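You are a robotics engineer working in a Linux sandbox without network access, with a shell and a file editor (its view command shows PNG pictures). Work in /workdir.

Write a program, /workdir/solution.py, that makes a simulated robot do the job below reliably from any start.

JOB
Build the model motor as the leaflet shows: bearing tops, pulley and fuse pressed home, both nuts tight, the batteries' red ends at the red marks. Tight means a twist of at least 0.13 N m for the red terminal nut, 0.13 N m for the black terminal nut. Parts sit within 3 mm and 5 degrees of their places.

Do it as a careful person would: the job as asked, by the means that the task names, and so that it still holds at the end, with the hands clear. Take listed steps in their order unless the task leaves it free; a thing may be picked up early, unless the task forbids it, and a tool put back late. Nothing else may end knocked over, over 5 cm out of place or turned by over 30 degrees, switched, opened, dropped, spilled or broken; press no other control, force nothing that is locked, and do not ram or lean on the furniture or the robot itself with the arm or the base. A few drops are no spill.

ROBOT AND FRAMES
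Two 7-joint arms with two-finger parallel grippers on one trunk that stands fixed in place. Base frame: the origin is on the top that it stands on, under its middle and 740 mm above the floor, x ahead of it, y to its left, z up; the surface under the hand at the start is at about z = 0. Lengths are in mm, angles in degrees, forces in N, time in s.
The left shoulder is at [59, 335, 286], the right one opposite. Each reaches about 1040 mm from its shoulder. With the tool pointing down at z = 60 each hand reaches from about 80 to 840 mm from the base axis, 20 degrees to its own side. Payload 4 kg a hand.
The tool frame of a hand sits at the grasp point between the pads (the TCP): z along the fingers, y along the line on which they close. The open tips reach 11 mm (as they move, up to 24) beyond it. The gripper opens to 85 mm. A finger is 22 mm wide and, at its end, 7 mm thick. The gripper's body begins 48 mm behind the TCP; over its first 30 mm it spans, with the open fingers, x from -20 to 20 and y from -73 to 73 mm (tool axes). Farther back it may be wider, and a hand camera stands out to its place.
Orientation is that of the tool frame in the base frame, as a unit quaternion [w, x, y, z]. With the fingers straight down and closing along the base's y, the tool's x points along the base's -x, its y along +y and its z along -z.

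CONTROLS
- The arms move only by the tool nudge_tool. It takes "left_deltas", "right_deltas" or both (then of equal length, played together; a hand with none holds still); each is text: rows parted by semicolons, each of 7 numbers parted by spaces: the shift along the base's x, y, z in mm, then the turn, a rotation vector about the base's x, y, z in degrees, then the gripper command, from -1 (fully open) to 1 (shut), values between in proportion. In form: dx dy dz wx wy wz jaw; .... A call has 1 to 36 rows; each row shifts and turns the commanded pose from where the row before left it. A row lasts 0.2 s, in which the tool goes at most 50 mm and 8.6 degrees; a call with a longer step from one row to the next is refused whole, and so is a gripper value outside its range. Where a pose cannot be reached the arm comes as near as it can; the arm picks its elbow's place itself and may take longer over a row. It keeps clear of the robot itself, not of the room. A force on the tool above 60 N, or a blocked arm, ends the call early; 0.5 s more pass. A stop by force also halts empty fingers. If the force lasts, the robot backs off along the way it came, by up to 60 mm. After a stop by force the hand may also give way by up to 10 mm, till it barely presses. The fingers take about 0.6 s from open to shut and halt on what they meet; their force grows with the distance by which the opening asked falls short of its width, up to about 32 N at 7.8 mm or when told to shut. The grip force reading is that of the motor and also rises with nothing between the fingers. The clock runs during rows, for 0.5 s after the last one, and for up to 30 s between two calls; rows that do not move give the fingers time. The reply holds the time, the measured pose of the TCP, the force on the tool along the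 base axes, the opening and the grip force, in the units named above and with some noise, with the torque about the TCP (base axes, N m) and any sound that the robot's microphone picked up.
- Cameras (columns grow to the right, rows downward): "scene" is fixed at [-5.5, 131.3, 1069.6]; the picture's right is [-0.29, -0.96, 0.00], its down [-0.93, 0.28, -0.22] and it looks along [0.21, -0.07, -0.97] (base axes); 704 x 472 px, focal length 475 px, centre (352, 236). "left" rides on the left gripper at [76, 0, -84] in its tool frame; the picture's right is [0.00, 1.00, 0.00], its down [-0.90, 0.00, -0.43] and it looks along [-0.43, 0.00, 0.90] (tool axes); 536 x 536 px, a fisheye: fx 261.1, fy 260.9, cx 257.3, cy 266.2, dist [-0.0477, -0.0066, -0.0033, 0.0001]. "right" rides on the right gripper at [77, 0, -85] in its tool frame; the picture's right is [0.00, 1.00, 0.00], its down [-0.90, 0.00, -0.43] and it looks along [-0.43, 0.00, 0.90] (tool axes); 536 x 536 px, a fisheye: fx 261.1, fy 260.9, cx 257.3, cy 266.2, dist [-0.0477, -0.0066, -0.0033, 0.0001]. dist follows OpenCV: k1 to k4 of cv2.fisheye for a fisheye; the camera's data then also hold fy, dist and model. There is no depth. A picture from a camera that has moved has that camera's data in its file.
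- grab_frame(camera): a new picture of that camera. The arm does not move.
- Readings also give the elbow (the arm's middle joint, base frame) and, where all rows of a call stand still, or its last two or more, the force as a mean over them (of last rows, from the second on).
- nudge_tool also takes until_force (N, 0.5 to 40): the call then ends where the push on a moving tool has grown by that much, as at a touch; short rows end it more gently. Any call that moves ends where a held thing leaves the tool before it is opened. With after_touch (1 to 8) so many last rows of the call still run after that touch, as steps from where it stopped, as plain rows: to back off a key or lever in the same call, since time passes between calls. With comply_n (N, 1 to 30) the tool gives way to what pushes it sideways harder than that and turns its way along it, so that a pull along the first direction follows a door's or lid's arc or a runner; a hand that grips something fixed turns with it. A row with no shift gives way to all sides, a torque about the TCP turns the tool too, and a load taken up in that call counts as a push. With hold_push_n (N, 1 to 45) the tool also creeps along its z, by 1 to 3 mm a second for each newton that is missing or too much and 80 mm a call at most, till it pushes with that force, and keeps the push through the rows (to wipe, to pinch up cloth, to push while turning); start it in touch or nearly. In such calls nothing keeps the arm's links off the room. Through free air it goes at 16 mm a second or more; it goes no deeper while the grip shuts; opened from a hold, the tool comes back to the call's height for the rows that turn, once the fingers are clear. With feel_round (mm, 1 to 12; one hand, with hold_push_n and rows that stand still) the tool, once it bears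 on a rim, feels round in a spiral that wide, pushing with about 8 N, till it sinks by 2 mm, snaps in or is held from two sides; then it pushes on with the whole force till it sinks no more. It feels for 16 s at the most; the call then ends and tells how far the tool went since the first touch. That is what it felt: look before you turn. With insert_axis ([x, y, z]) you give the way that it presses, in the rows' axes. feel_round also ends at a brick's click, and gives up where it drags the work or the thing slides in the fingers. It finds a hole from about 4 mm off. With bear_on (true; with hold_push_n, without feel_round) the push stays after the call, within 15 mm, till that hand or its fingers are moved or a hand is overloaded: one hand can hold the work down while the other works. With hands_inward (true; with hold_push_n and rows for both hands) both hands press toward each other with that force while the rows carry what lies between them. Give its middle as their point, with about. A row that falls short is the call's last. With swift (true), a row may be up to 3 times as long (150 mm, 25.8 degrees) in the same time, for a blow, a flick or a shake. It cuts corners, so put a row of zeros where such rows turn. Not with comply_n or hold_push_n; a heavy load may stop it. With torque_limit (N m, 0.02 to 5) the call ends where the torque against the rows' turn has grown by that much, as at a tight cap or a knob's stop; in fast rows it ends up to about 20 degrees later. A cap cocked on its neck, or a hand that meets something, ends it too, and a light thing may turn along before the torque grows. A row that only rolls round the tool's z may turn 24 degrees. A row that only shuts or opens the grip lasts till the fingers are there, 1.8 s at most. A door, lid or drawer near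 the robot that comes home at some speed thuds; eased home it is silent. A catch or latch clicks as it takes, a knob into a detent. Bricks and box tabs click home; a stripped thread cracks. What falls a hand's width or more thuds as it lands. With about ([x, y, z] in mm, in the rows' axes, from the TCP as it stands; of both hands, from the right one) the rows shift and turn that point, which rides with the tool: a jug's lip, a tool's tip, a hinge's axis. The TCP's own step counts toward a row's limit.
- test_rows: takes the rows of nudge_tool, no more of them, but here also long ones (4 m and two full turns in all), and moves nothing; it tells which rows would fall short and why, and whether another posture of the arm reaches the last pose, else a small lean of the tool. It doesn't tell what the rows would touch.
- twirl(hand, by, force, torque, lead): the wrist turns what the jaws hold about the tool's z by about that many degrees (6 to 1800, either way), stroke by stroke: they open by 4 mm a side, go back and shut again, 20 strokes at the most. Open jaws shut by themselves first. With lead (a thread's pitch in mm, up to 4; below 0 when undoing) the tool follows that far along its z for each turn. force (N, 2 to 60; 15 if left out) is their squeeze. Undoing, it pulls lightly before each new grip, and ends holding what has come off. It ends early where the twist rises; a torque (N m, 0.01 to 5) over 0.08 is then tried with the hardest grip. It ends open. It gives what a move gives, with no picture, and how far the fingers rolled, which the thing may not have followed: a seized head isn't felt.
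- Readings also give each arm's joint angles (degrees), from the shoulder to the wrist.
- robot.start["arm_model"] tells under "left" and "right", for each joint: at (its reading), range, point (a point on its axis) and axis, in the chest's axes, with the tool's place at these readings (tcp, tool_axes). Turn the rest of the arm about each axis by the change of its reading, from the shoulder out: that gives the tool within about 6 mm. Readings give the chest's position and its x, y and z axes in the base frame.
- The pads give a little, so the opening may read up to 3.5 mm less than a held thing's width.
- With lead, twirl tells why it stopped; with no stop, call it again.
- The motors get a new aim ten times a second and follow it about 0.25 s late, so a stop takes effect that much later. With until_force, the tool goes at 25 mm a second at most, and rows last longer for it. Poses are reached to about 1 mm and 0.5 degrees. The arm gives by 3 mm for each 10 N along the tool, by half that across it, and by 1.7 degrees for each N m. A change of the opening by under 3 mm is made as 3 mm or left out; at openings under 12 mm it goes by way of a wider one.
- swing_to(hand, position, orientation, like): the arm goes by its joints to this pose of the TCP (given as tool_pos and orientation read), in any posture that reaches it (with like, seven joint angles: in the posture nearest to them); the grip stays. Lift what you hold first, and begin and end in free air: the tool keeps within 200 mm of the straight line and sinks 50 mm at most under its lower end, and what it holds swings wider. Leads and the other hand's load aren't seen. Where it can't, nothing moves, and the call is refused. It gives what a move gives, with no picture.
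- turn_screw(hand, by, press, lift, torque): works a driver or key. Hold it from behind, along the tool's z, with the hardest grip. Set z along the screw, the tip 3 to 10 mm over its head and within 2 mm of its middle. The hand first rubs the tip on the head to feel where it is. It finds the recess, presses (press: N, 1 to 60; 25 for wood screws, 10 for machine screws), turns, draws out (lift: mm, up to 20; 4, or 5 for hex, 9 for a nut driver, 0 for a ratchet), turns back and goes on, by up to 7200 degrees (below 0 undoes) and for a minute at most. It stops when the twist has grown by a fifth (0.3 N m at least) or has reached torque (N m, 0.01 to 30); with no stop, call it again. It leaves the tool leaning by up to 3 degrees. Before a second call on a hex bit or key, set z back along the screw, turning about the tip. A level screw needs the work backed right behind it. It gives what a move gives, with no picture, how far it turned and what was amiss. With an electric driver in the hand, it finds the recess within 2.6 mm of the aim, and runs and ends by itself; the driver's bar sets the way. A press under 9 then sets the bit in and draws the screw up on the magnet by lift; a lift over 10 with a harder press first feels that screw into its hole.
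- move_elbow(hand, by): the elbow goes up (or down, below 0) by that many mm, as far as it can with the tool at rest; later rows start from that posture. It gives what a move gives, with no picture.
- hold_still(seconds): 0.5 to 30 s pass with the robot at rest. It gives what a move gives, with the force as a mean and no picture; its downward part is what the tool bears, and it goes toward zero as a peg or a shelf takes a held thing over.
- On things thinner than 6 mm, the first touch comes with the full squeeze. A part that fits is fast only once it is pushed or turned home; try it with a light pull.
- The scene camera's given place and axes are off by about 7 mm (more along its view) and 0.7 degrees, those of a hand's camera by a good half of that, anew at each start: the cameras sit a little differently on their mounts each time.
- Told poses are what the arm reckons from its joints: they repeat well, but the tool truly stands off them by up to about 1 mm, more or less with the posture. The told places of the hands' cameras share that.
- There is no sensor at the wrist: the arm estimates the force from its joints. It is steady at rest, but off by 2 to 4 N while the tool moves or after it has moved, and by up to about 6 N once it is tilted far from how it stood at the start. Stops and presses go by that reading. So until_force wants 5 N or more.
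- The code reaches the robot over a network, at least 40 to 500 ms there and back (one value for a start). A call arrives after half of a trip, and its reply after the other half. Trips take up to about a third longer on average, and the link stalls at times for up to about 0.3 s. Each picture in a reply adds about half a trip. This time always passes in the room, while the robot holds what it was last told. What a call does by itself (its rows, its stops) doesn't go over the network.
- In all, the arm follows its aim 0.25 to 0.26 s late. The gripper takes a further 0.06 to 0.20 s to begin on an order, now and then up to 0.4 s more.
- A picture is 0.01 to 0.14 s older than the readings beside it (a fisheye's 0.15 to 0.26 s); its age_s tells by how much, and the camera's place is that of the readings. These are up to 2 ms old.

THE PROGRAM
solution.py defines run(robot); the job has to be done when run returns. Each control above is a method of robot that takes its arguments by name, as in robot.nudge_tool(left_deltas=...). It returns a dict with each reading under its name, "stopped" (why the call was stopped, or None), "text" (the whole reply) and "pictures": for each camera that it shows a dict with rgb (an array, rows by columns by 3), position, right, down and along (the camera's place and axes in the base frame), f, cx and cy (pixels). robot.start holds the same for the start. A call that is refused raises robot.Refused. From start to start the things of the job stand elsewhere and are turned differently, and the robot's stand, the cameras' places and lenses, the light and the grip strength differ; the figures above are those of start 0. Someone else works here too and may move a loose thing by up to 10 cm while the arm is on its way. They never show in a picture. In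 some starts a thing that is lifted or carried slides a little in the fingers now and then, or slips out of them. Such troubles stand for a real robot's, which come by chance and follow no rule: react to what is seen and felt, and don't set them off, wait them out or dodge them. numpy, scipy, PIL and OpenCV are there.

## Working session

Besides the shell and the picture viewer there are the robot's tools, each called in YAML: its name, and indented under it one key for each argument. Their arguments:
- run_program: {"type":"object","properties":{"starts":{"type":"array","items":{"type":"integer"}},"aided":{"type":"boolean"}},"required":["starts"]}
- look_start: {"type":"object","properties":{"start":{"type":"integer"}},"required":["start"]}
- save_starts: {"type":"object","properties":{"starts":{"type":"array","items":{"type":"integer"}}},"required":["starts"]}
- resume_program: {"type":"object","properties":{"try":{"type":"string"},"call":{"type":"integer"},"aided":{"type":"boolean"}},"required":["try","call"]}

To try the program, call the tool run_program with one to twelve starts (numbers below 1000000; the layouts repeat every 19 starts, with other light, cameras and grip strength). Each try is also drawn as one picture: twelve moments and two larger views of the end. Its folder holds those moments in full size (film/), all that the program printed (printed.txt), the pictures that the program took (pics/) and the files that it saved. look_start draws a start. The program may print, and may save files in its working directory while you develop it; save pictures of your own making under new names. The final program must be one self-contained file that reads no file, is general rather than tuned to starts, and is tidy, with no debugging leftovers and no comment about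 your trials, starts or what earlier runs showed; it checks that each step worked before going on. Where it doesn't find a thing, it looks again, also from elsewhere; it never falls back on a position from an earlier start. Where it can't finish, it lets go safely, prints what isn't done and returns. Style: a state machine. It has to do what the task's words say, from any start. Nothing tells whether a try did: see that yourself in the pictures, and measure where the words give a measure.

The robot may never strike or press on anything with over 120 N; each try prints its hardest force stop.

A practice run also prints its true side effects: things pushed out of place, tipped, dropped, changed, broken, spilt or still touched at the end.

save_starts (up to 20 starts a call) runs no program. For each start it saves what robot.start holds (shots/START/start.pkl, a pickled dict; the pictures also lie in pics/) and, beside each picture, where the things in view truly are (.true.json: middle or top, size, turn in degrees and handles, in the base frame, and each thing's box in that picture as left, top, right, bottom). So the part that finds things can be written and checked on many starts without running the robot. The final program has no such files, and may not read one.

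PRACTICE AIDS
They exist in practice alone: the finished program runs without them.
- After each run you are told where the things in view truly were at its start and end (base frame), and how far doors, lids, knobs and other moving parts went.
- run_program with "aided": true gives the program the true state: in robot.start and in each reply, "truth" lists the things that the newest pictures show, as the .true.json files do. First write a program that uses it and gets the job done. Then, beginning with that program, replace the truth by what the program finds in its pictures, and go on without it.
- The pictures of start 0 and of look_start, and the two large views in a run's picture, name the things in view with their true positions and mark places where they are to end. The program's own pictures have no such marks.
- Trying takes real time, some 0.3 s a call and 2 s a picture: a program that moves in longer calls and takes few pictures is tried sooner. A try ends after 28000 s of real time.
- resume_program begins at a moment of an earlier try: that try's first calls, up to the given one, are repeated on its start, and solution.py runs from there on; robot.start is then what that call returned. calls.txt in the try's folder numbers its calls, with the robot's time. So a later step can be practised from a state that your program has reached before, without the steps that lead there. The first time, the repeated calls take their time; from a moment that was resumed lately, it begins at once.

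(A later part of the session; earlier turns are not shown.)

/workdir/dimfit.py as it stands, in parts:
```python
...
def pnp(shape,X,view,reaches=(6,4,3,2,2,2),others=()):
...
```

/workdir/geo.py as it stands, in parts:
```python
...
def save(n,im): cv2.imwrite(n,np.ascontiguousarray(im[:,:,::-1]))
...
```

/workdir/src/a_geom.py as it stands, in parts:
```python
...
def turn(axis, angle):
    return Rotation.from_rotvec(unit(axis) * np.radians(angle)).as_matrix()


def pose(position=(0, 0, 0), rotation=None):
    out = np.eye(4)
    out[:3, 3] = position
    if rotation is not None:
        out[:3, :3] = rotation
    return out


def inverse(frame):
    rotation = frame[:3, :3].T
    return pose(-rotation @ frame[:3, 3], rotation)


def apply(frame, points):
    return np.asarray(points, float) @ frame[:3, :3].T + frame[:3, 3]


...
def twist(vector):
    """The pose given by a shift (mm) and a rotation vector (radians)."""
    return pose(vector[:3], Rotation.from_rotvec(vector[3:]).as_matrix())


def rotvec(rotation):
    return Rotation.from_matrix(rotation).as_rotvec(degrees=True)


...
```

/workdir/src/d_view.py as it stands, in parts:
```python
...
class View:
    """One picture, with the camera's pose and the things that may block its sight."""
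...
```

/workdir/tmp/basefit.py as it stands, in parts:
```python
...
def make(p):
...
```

```bash
cd /workdir; cat runs/008*/log.txt; cat > tmp/an1.py <<'EOF'
import sys; sys.path.insert(0,'/workdir'); sys.path.insert(0,'/workdir/tmp')
from basefit import *
par=dict(top=14,L=107.5,W=74.5,cr=8,ay=26,yx=-24,ya=41,yb=78,yt=2.4,yh=4,p1=-62,p2=62,pa=10.8,pb=24.8,pt=2.7,ph=9,sx=32,s1=62,s2=-10,sa=17,st=2.4,sh=4,sr=2.2,stop=67,
  b1=-68,b2=-6,by=-52,ba=52.4,bb=28,bt=2.4,bh=8.6,fx=56,fy=-52,fa=15.6,fb=4.2,ft=2.5,fh=7.7,dx=52,dr=4.8)
sh=make(par); X0=pose([218,10,0],turn(EZ,4))
if __name__=='__main__':
  ref=None
  for n in [f'sm{i}' for i in range(13)]+[f'sd{i}' for i in range(9)]:
    p=L('008',n); v=View(p); X,b,res,k=pnp(sh,X0,v,(10,8,6,4,3,2)); X,b,res,k=pnp(sh,X,v,(2,2,2))
    c=apply(X0,[0,0,14]); vis=apply(inverse(v.camera)@X,[0,0,14])
    if ref is None: ref=(v.eye.copy(),p['T'][:3,3],vis,v.camera[:3,:3],apply(X,[0,0,14]))
    print(n,'tcp',p['T'][:3,3]-ref[1],'cam',v.eye-ref[0],'seen',-ref[3]@(vis-ref[2]),'base',apply(X,[0,0,14])-ref[4],p['j'])
EOF
python3 tmp/an1.py
```

```text
no ik left [163.19  55.99 120.28] [  88.87   11.86    0.12  148.87   83.55   18.62 -129.12]
plate [130.1  30.   37.7] [0.2, 1.6, -0.1]
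table [130.8 117.2  33.9] [0.2, -0.1, 1.3]
sm0 tcp [0. 0. 0.] cam [0. 0. 0.] seen [0. 0. 0.] base [0. 0. 0.] [ 59.6  21.   -2.4 123.2   1.5  36.1  27. ]
sm1 tcp [ 0.  -0.1  0. ] cam [0. 0. 0.] seen [ 0.01 -0.01  0.03] base [ 0.   -0.01 -0.04] [ 59.6  21.   -2.4 123.2   1.5  36.1  27. ]
sm2 tcp [ 0.  -0.1  0. ] cam [0. 0. 0.] seen [ 0.01 -0.01  0.04] base [-0.01 -0.01 -0.04] [ 59.6  21.   -2.4 123.2   1.5  36.1  27.1]
sm3 tcp [ 0.  -0.1  0. ] cam [0. 0. 0.] seen [ 0.01 -0.01 -0.01] base [-0.   -0.02 -0.  ] [ 59.6  21.   -2.4 123.2   1.5  36.1  27. ]
sm4 tcp [1.1 0.1 0.1] cam [1.  0.4 0.1] seen [0.98 0.15 0.  ] base [0.07 0.18 0.08] [ 59.4  21.   -2.4 123.1   1.5  36.1  27.2]
sm5 tcp [1.1 0.1 0.1] cam [1.  0.4 0.1] seen [0.99 0.15 0.01] base [0.06 0.18 0.07] [ 59.4  21.   -2.4 123.1   1.5  36.1  27.2]
sm6 tcp [1.1 0.1 0.1] cam [1.  0.4 0.1] seen [1.   0.16 0.01] base [0.06 0.17 0.07] [ 59.4  21.   -2.4 123.1   1.5  36.1  27.2]
sm7 tcp [1.1 0.1 0.1] cam [1.  0.4 0.1] seen [ 0.99  0.16 -0.03] base [0.08 0.18 0.11] [ 59.4  21.   -2.4 123.1   1.5  36.1  27.2]
sm8 tcp [ 0.1 -0.3  0.3] cam [ 0.1  0.  -0.1] seen [ 0.03 -0.04 -0.  ] base [ 0.11  0.   -0.11] [ 59.6  21.   -2.4 123.2   1.5  36.1  27. ]
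sm9 tcp [ 0.1 -0.3  0.3] cam [ 0.1  0.  -0.1] seen [ 0.02 -0.03 -0.03] base [ 0.11 -0.01 -0.08] [ 59.6  21.   -2.4 123.2   1.5  36.1  27. ]
sm10 tcp [ 0.1 -0.3  0.3] cam [ 0.1  0.  -0.1] seen [ 0.02 -0.03 -0.03] base [ 0.11 -0.01 -0.09] [ 59.6  21.   -2.4 123.2   1.5  36.1  27. ]
sm11 tcp [0.  1.  0.3] cam [-0.1  1.  -0.2] seen [-0.14  0.93 -0.02] base [ 0.1   0.01 -0.2 ] [ 59.5  20.9  -2.4 123.3   1.5  36.   27.1]
sm12 tcp [0.  1.  0.3] cam [-0.1  1.  -0.2] seen [-0.14  0.9  -0.03] base [ 0.11  0.03 -0.19] [ 59.5  20.9  -2.4 123.3   1.5  36.   27.1]
sd0 tcp [0.5 1.6 0.5] cam [0.5 1.5 0.1] seen [0.44 1.44 0.36] base [ 0.15 -0.03 -0.28] [ 59.3  20.8  -2.5 123.3   1.6  36.1  27.2]
sd1 tcp [0.4 1.3 0.6] cam [0.5 1.2 0.2] seen [0.4  1.16 0.43] base [ 0.18 -0.03 -0.25] [ 59.2  20.9  -2.6 123.3   1.6  36.1  27.1]
sd2 tcp [0.7 0.9 0.1] cam [ 0.5  1.1 -0.3] seen [ 0.43  1.06 -0.07] base [ 0.16 -0.05 -0.25] [ 59.2  20.9  -2.6 123.3   1.7  36.   27. ]
sd3 tcp [1.2 0.7 0.6] cam [1.2 0.8 0.3] seen [1.21 0.82 0.3 ] base [ 0.08 -0.1  -0.02] [ 59.   20.9  -2.7 123.2   1.7  36.1  27.1]
sd4 tcp [1.1 0.9 0.2] cam [ 1.1  1.1 -0.1] seen [ 1.1   1.04 -0.07] base [ 0.09 -0.02 -0.05] [ 59.   21.   -2.8 123.2   1.8  36.   27. ]
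sd5 tcp [0.9 1.2 0.8] cam [1.1 1.7 0.3] seen [0.88 1.33 0.54] base [ 0.27  0.31 -0.26] [ 58.9  20.9  -2.9 123.2   1.8  36.1  27. ]
sd6 tcp [0.8 1.6 0.8] cam [0.9 1.9 0.3] seen [0.75 1.56 0.54] base [ 0.2   0.28 -0.26] [ 58.8  20.8  -3.  123.3   1.9  36.1  26.9]
sd7 tcp [0.7 1.6 0.3] cam [ 0.9  2.  -0.2] seen [0.7  1.62 0.01] base [ 0.25  0.34 -0.22] [ 58.8  20.9  -3.1 123.3   1.9  36.   26.8]
sd8 tcp [0.7 1.2 0.5] cam [0.9 1.6 0. ] seen [0.71 1.25 0.19] base [ 0.23  0.29 -0.21] [ 58.7  20.9  -3.2 123.3   2.   36.1  26.8]
```

```bash
cd /workdir; cat > tmp/an2.py <<'EOF'
from an1 import *
import os
names=[('008',f'cal{i}') for i in range(15) if glob.glob(f'runs/008*/cal{i}.pkl')]+[('005',f'baseL{i}') for i in range(7)]+[('005',f'baseLt{i}') for i in range(4)]
D=[]
for run,n in names:
    p=L(run,n); v=View(p); X,b,res,k=pnp(sh,X0,v,(10,8,6,4,3,2)); X,b,res,k=pnp(sh,X,v,(2,2,2))
    D.append((n,v.told,inverse(v.told)@X,b,res,p['j']))
def resid(x,D):
    H=twist(x[:6]); B=pose(x[6:9],turn(EZ,x[9])); out=[]
    for n,C,M,b,res,j in D:
        E=C@H@M; out.append(np.r_[apply(E,[0,0,14])-apply(B,[0,0,14]),rotvec(E[:3,:3]@B[:3,:3].T)*2])
    return np.array(out)
r=least_squares(lambda x:resid(x,D).ravel(),np.r_[np.zeros(6),218,10,0,4]); print(r.x[:3],np.degrees(r.x[3:6]),r.x[6:])
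for d,e in zip(D,resid(r.x,D)): print(d[0],e[:3],e[3:]/2,round(d[3],2),round(d[4],2),np.round(d[5]))
ims=[L('008',n)['rgb'] for n in ('gx85','gx40','gx0','gy85','own85','own20')]
geo.save('tmp/a.jpg',np.vstack([np.hstack([i[::-1,::-1] for i in ims[:3]]),np.hstack([ims[3][::-1,::-1]]+ims[4:])]))
EOF
python3 tmp/an2.py
```

```text
[ 1.55 -0.35 -2.93] [-0.35  0.09  0.09] [217.59   9.62   0.89   3.98]
cal0 [ 0.08 -0.07 -0.27] [ 0.05  0.09 -0.01] 0.18 0.22 [ 57.  25.  -0. 115.   0.  39. 122.]
cal1 [ 0.2   0.06 -0.09] [-0.03  0.11 -0.03] 0.04 0.26 [ 88.  22.  -1. 127.  43.  39.  55.]
cal2 [ 0.07 -0.23 -0.02] [ 0.24 -0.06  0.02] 0.18 0.22 [ 39.  38.  -4.  97. -16.  66. 146.]
cal3 [-0.04  0.24  0.13] [ 0.    0.03 -0.02] 0.26 0.17 [ 59.  20.   1. 124.  -1.  35.  53.]
cal4 [ 0.43 -0.12  0.22] [-0.05  0.12 -0.06] 0.13 0.26 [76. 37. -2. 97. 15. 68. 24.]
cal5 [-0.13  0.09 -0.15] [0.02 0.03 0.06] 0.09 0.22 [ 30.  18.   1. 137. -53.  32. 128.]
cal6 [ 0.    0.2  -0.12] [0.05 0.02 0.  ] 0.19 0.18 [ 66.  19.  -0. 126.  -0.  34. -26.]
cal7 [ 0.26 -0.19  0.6 ] [-0.16 -0.11  0.  ] 0.06 0.22 [ 56.  39.  -1.  92.  -7.  74. -13.]
cal9 [ 0.14  0.03 -0.35] [-0.    0.06  0.03] 0.15 0.21 [ 72.  24.   2. 118.  -2.  38. -99.]
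cal10 [-0.12  0.2   0.31] [0.12 0.06 0.01] 0.03 0.24 [ 38.  28.  -2. 116. -30.  50. -48.]
cal11 [ 0.09 -0.02 -0.16] [0.07 0.17 0.  ] 0.19 0.18 [  93.   32.    1.  109.   25.   56. -139.]
cal12 [ 0.14  0.31 -0.12] [ 0.03  0.04 -0.  ] 0.13 0.22 [  67.   27.    2.  112.   -1.   41. -164.]
cal13 [-0.12 -0.2  -0.38] [-0.04  0.17 -0.12] 0.14 0.3 [ 13.  19. -47. 144.  94.   4. 110.]
cal14 [-0.08 -0.18  0.14] [-0.03  0.01  0.07] 0.17 0.19 [  71.   45.    2.   80.    4.   79. -170.]
baseL0 [ 0.09 -0.13  0.05] [-0.02  0.09 -0.01] 0.16 0.23 [ 39.  31. -28. 117.  23.  37.  98.]
baseL1 [ 0.04 -0.02  0.09] [ 0.03  0.09 -0.01] 0.23 0.16 [ 47.  26. -14. 122.  12.  33.  65.]
baseL2 [-0.2  -0.12  0.02] [-0.08  0.05  0.01] 0.28 0.24 [ 59.  24.  -3. 126.   2.  30.  27.]
baseL3 [-0.14  0.1   0.05] [0.02 0.01 0.01] 0.18 0.19 [ 72.  23.   9. 127.  -7.  30. -12.]
baseL4 [-0.17 -0.08 -0.06] [ 0.04  0.05 -0.  ] 0.17 0.19 [ 86.  26.  23. 124. -18.  33. -50.]
baseL5 [ 0.06  0.27 -0.22] [-0.07  0.04  0.03] 0.14 0.22 [ 95.  30.  36. 120. -28.  38. -84.]
baseL6 [ 0.11  0.3  -0.07] [-0.08  0.11  0.01] 0.14 0.22 [  99.   35.   48.  117.  -37.   44. -118.]
baseLt0 [-0.09 -0.01 -0.08] [-0.    0.08  0.01] 0.23 0.2 [ 78.  22.   9. 132.  -8.  27.  28.]
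baseLt1 [-0.17 -0.31  0.49] [-0.14 -0.    0.01] 0.2 0.23 [ 59.  27.  10. 121.  -8.  33.  46.]
baseLt2 [-0.26 -0.04  0.06] [0.06 0.02 0.02] 0.18 0.21 [ 50.  22.   8. 132.  -7.  27.  55.]
baseLt3 [-0.17 -0.08 -0.06] [ 0.11  0.08 -0.02] 0.14 0.17 [ 70.  16.   8. 144.  -6.  20.  33.]
```

View /workdir/tmp/a.jpg

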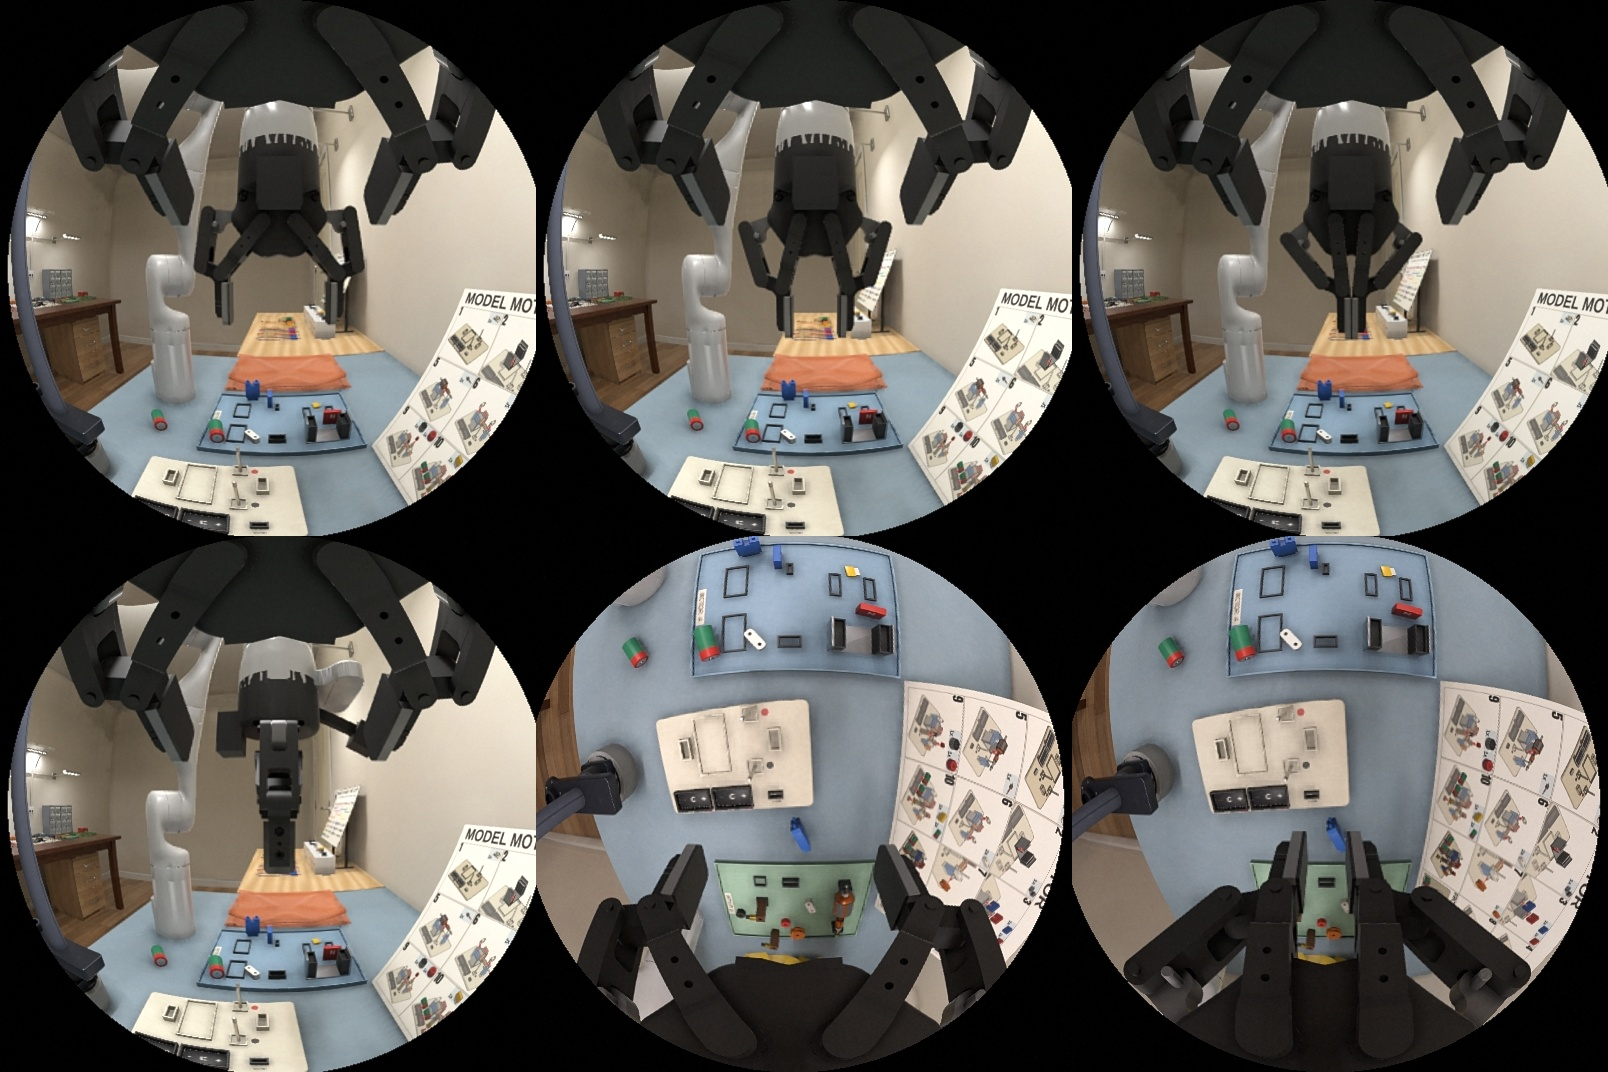

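```bash
cd /workdir; ls; ls src tmp runs; cat src/a_geom.py src/b_kin.py
```

```text
__pycache__
dimfit.py
exp.py
geo.py
lib0.py
lib1.py
mot.py
pics
runs
shots
solution.py
src
start0
tmp
runs:
002_start1
003_start1
004_start1
005_start17
006_start17
007_start17
008_start17

src:
a_geom.py
b_kin.py
c_shape.py
d_view.py

tmp:
a.jpg
a.png
an1.py
an2.py
b.jpg
basefit.pkl
basefit.py
c.jpg
hands0.jpg
hands1.jpg
k1.py
leaf135.png
leaf215.png
leaf70.png
scenes0.jpg
scenes1.jpg
scenes2.jpg
scenes3.jpg
import cv2
import numpy as np
from scipy.spatial.transform import Rotation

# ---------------------------------------------------------------------------
# Geometry: poses are 4 x 4 matrices, lengths are in mm and angles in degrees
# ---------------------------------------------------------------------------

EX, EY, EZ = np.eye(3)


def unit(v):
    v = np.asarray(v, float)
    return v / np.maximum(np.linalg.norm(v, axis=-1, keepdims=True), 1e-12)


def turn(axis, angle):
    return Rotation.from_rotvec(unit(axis) * np.radians(angle)).as_matrix()


def pose(position=(0, 0, 0), rotation=None):
    out = np.eye(4)
    out[:3, 3] = position
    if rotation is not None:
        out[:3, :3] = rotation
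    return out


def inverse(frame):
    rotation = frame[:3, :3].T
    return pose(-rotation @ frame[:3, 3], rotation)


def apply(frame, points):
    return np.asarray(points, float) @ frame[:3, :3].T + frame[:3, 3]


def shifted(frame, by):
    return pose(frame[:3, 3] + by, frame[:3, :3])


def twist(vector):
    """The pose given by a shift (mm) and a rotation vector (radians)."""
    return pose(vector[:3], Rotation.from_rotvec(vector[3:]).as_matrix())


def rotvec(rotation):
    return Rotation.from_matrix(rotation).as_rotvec(degrees=True)


def gap(a, b):
    """Distance and angle between two poses."""
    return (float(np.linalg.norm(a[:3, 3] - b[:3, 3])),
            float(np.linalg.norm(rotvec(a[:3, :3] @ b[:3, :3].T))))


def axes(y, z):
    """The rotation whose z axis is z and whose y axis is nearest to y."""
    z = unit(z)
    x = unit(np.cross(y, z))
    return np.column_stack([x, np.cross(z, x), z])


def downward(yaw, lean=0.0):
    """Tool orientation: fingers down, turned by yaw, leaning away from the camera side."""
    return turn(EZ, yaw) @ turn(EY, -lean) @ np.diag([-1.0, 1.0, -1.0])


def heading(vector):
    return float(np.degrees(np.arctan2(vector[1], vector[0])))


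def wrap(angle):
    return (angle + 180.0) % 360.0 - 180.0


# ---------------------------------------------------------------------------
# Arm kinematics
# ---------------------------------------------------------------------------

def spin(axis, angles):
    """Rotation matrices about one axis, for an array of angles in radians."""
    k = np.cross(np.eye(3), axis)
    return (np.eye(3) + np.sin(angles)[:, None, None] * k
            + (1 - np.cos(angles))[:, None, None] * (k @ k))


class Kinematics:
    """Forward and inverse kinematics of one arm, built from the robot's own arm model."""

    def __init__(self, model, chest):
        self.at = np.array(model["at"], float)
        self.limits = np.array(model["range"], float)
        self.points = apply(chest, model["point"])
        self.axes = unit(model["axis"]) @ chest[:3, :3].T
        tool = Rotation.from_matrix(np.array(model["tool_axes"]).T).as_matrix()
        self.tool = chest @ pose(model["tcp"], tool)
        tool, points, directions = (a[0] for a in self.forward(np.zeros((1, 7))))
        self.signs = np.sign(directions[:, 1] + directions[:, 2])
        self.shoulder = np.array([*points[0, :2], points[1, 2]])
        self.upper = points[3, 2] - points[1, 2]
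        self.fore = points[5, 2] - points[3, 2]
        self.hand = tool[2, 3] - points[5, 2]
        self.flange = tool[:3, :3]

    def forward(self, joints):
        """Tool poses, joint places and joint axes for rows of joint angles."""
        angles = np.radians(np.atleast_2d(joints) - self.at)
        frame = np.tile(np.eye(4), (len(angles), 1, 1))
        step = frame.copy()
        points, directions = [], []
        for i, (point, axis) in enumerate(zip(self.points, self.axes)):
            points.append(frame[:, :3, :3] @ point + frame[:, :3, 3])
            directions.append(frame[:, :3, :3] @ axis)
            step[:, :3, :3] = spin(axis, angles[:, i])
            step[:, :3, 3] = point - step[:, :3, :3] @ point
            frame = frame @ step
        return frame @ self.tool, np.stack(points, 1), np.stack(directions, 1)

    def postures(self, tools, swivels):
        """Joint angles for tool poses, the elbow swung out of the vertical plane by swivels.

        A pose that is out of reach gives NaN."""
        tools = np.asarray(tools).reshape(-1, 4, 4)
        swivels = np.radians(np.broadcast_to(swivels, len(tools)))[:, None]
        reach = tools[:, :3, 3] - self.hand * tools[:, :3, 2] - self.shoulder
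        length = np.linalg.norm(reach, axis=1, keepdims=True)
        line = reach / length
        along = (self.upper ** 2 - self.fore ** 2 + length ** 2) / (2 * length)
        height = np.sqrt(np.maximum(self.upper ** 2 - along ** 2, 1.0))
        side = unit(np.cross(line, EZ))
        up = np.cross(side, line)
        elbow = along * line + height * (np.cos(swivels) * up + np.sin(swivels) * side)
        ahead = np.where((elbow[:, :2] * line[:, :2]).sum(1) < 0, -1.0, 1.0)
        q1 = np.arctan2(ahead * elbow[:, 1], ahead * elbow[:, 0])
        q2 = np.arctan2(ahead * np.hypot(elbow[:, 0], elbow[:, 1]), elbow[:, 2])
        frame = spin(EZ, q1) @ spin(EY, q2)
        fore = np.einsum("nji,nj->ni", frame, reach - elbow)
        q3 = np.arctan2(fore[:, 1], fore[:, 0])
        q4 = np.arctan2(np.hypot(fore[:, 0], fore[:, 1]), fore[:, 2])
        frame = frame @ spin(EZ, q3) @ spin(EY, q4)
        wrist = frame.transpose(0, 2, 1) @ tools[:, :3, :3] @ self.flange.T
        flip = np.where(wrist[:, 0, 2] < -0.5 * np.abs(wrist[:, 1, 2]), -1.0, 1.0)
        q5 = np.arctan2(flip * wrist[:, 1, 2], flip * wrist[:, 0, 2])
        q6 = flip * np.arccos(np.clip(wrist[:, 2, 2], -1, 1))
        q7 = np.arctan2(flip * wrist[:, 2, 1], -flip * wrist[:, 2, 0])
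        joints = np.degrees(np.stack([q1, q2, q3, q4, q5, q6, q7], 1)) * self.signs
        joints, error = self.follow(joints, tools)
        joints[error > 0.5] = np.nan
        return joints

    def follow(self, joints, tools, rounds=3):
        """Move joints by the least amount that puts the tool at the given poses."""
        joints = np.array(joints, float).reshape(-1, 7)
        tools = np.asarray(tools).reshape(-1, 4, 4)
        for i in range(rounds + 1):
            now, points, directions = self.forward(joints)
            rotation = Rotation.from_matrix(tools[:, :3, :3] @ now[:, :3, :3].transpose(0, 2, 1))
            error = np.hstack([tools[:, :3, 3] - now[:, :3, 3], 300 * rotation.as_rotvec()])
            if i == rounds:
                break
            lever = now[:, None, :3, 3] - points
            jacobian = np.concatenate([np.cross(directions, lever), 300 * directions], 2)
            normal = jacobian.transpose(0, 2, 1) @ jacobian + 25 * np.eye(6)
            step = (jacobian @ np.linalg.solve(normal, error[..., None]))[..., 0]
            joints += np.clip(np.degrees(step), -20, 20)
        return joints, np.linalg.norm(error, axis=1)

    def slack(self, joints):
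        """How far each joint is from the nearer end of its range."""
        return np.minimum(joints - self.limits[:, 0], self.limits[:, 1] - joints)
```

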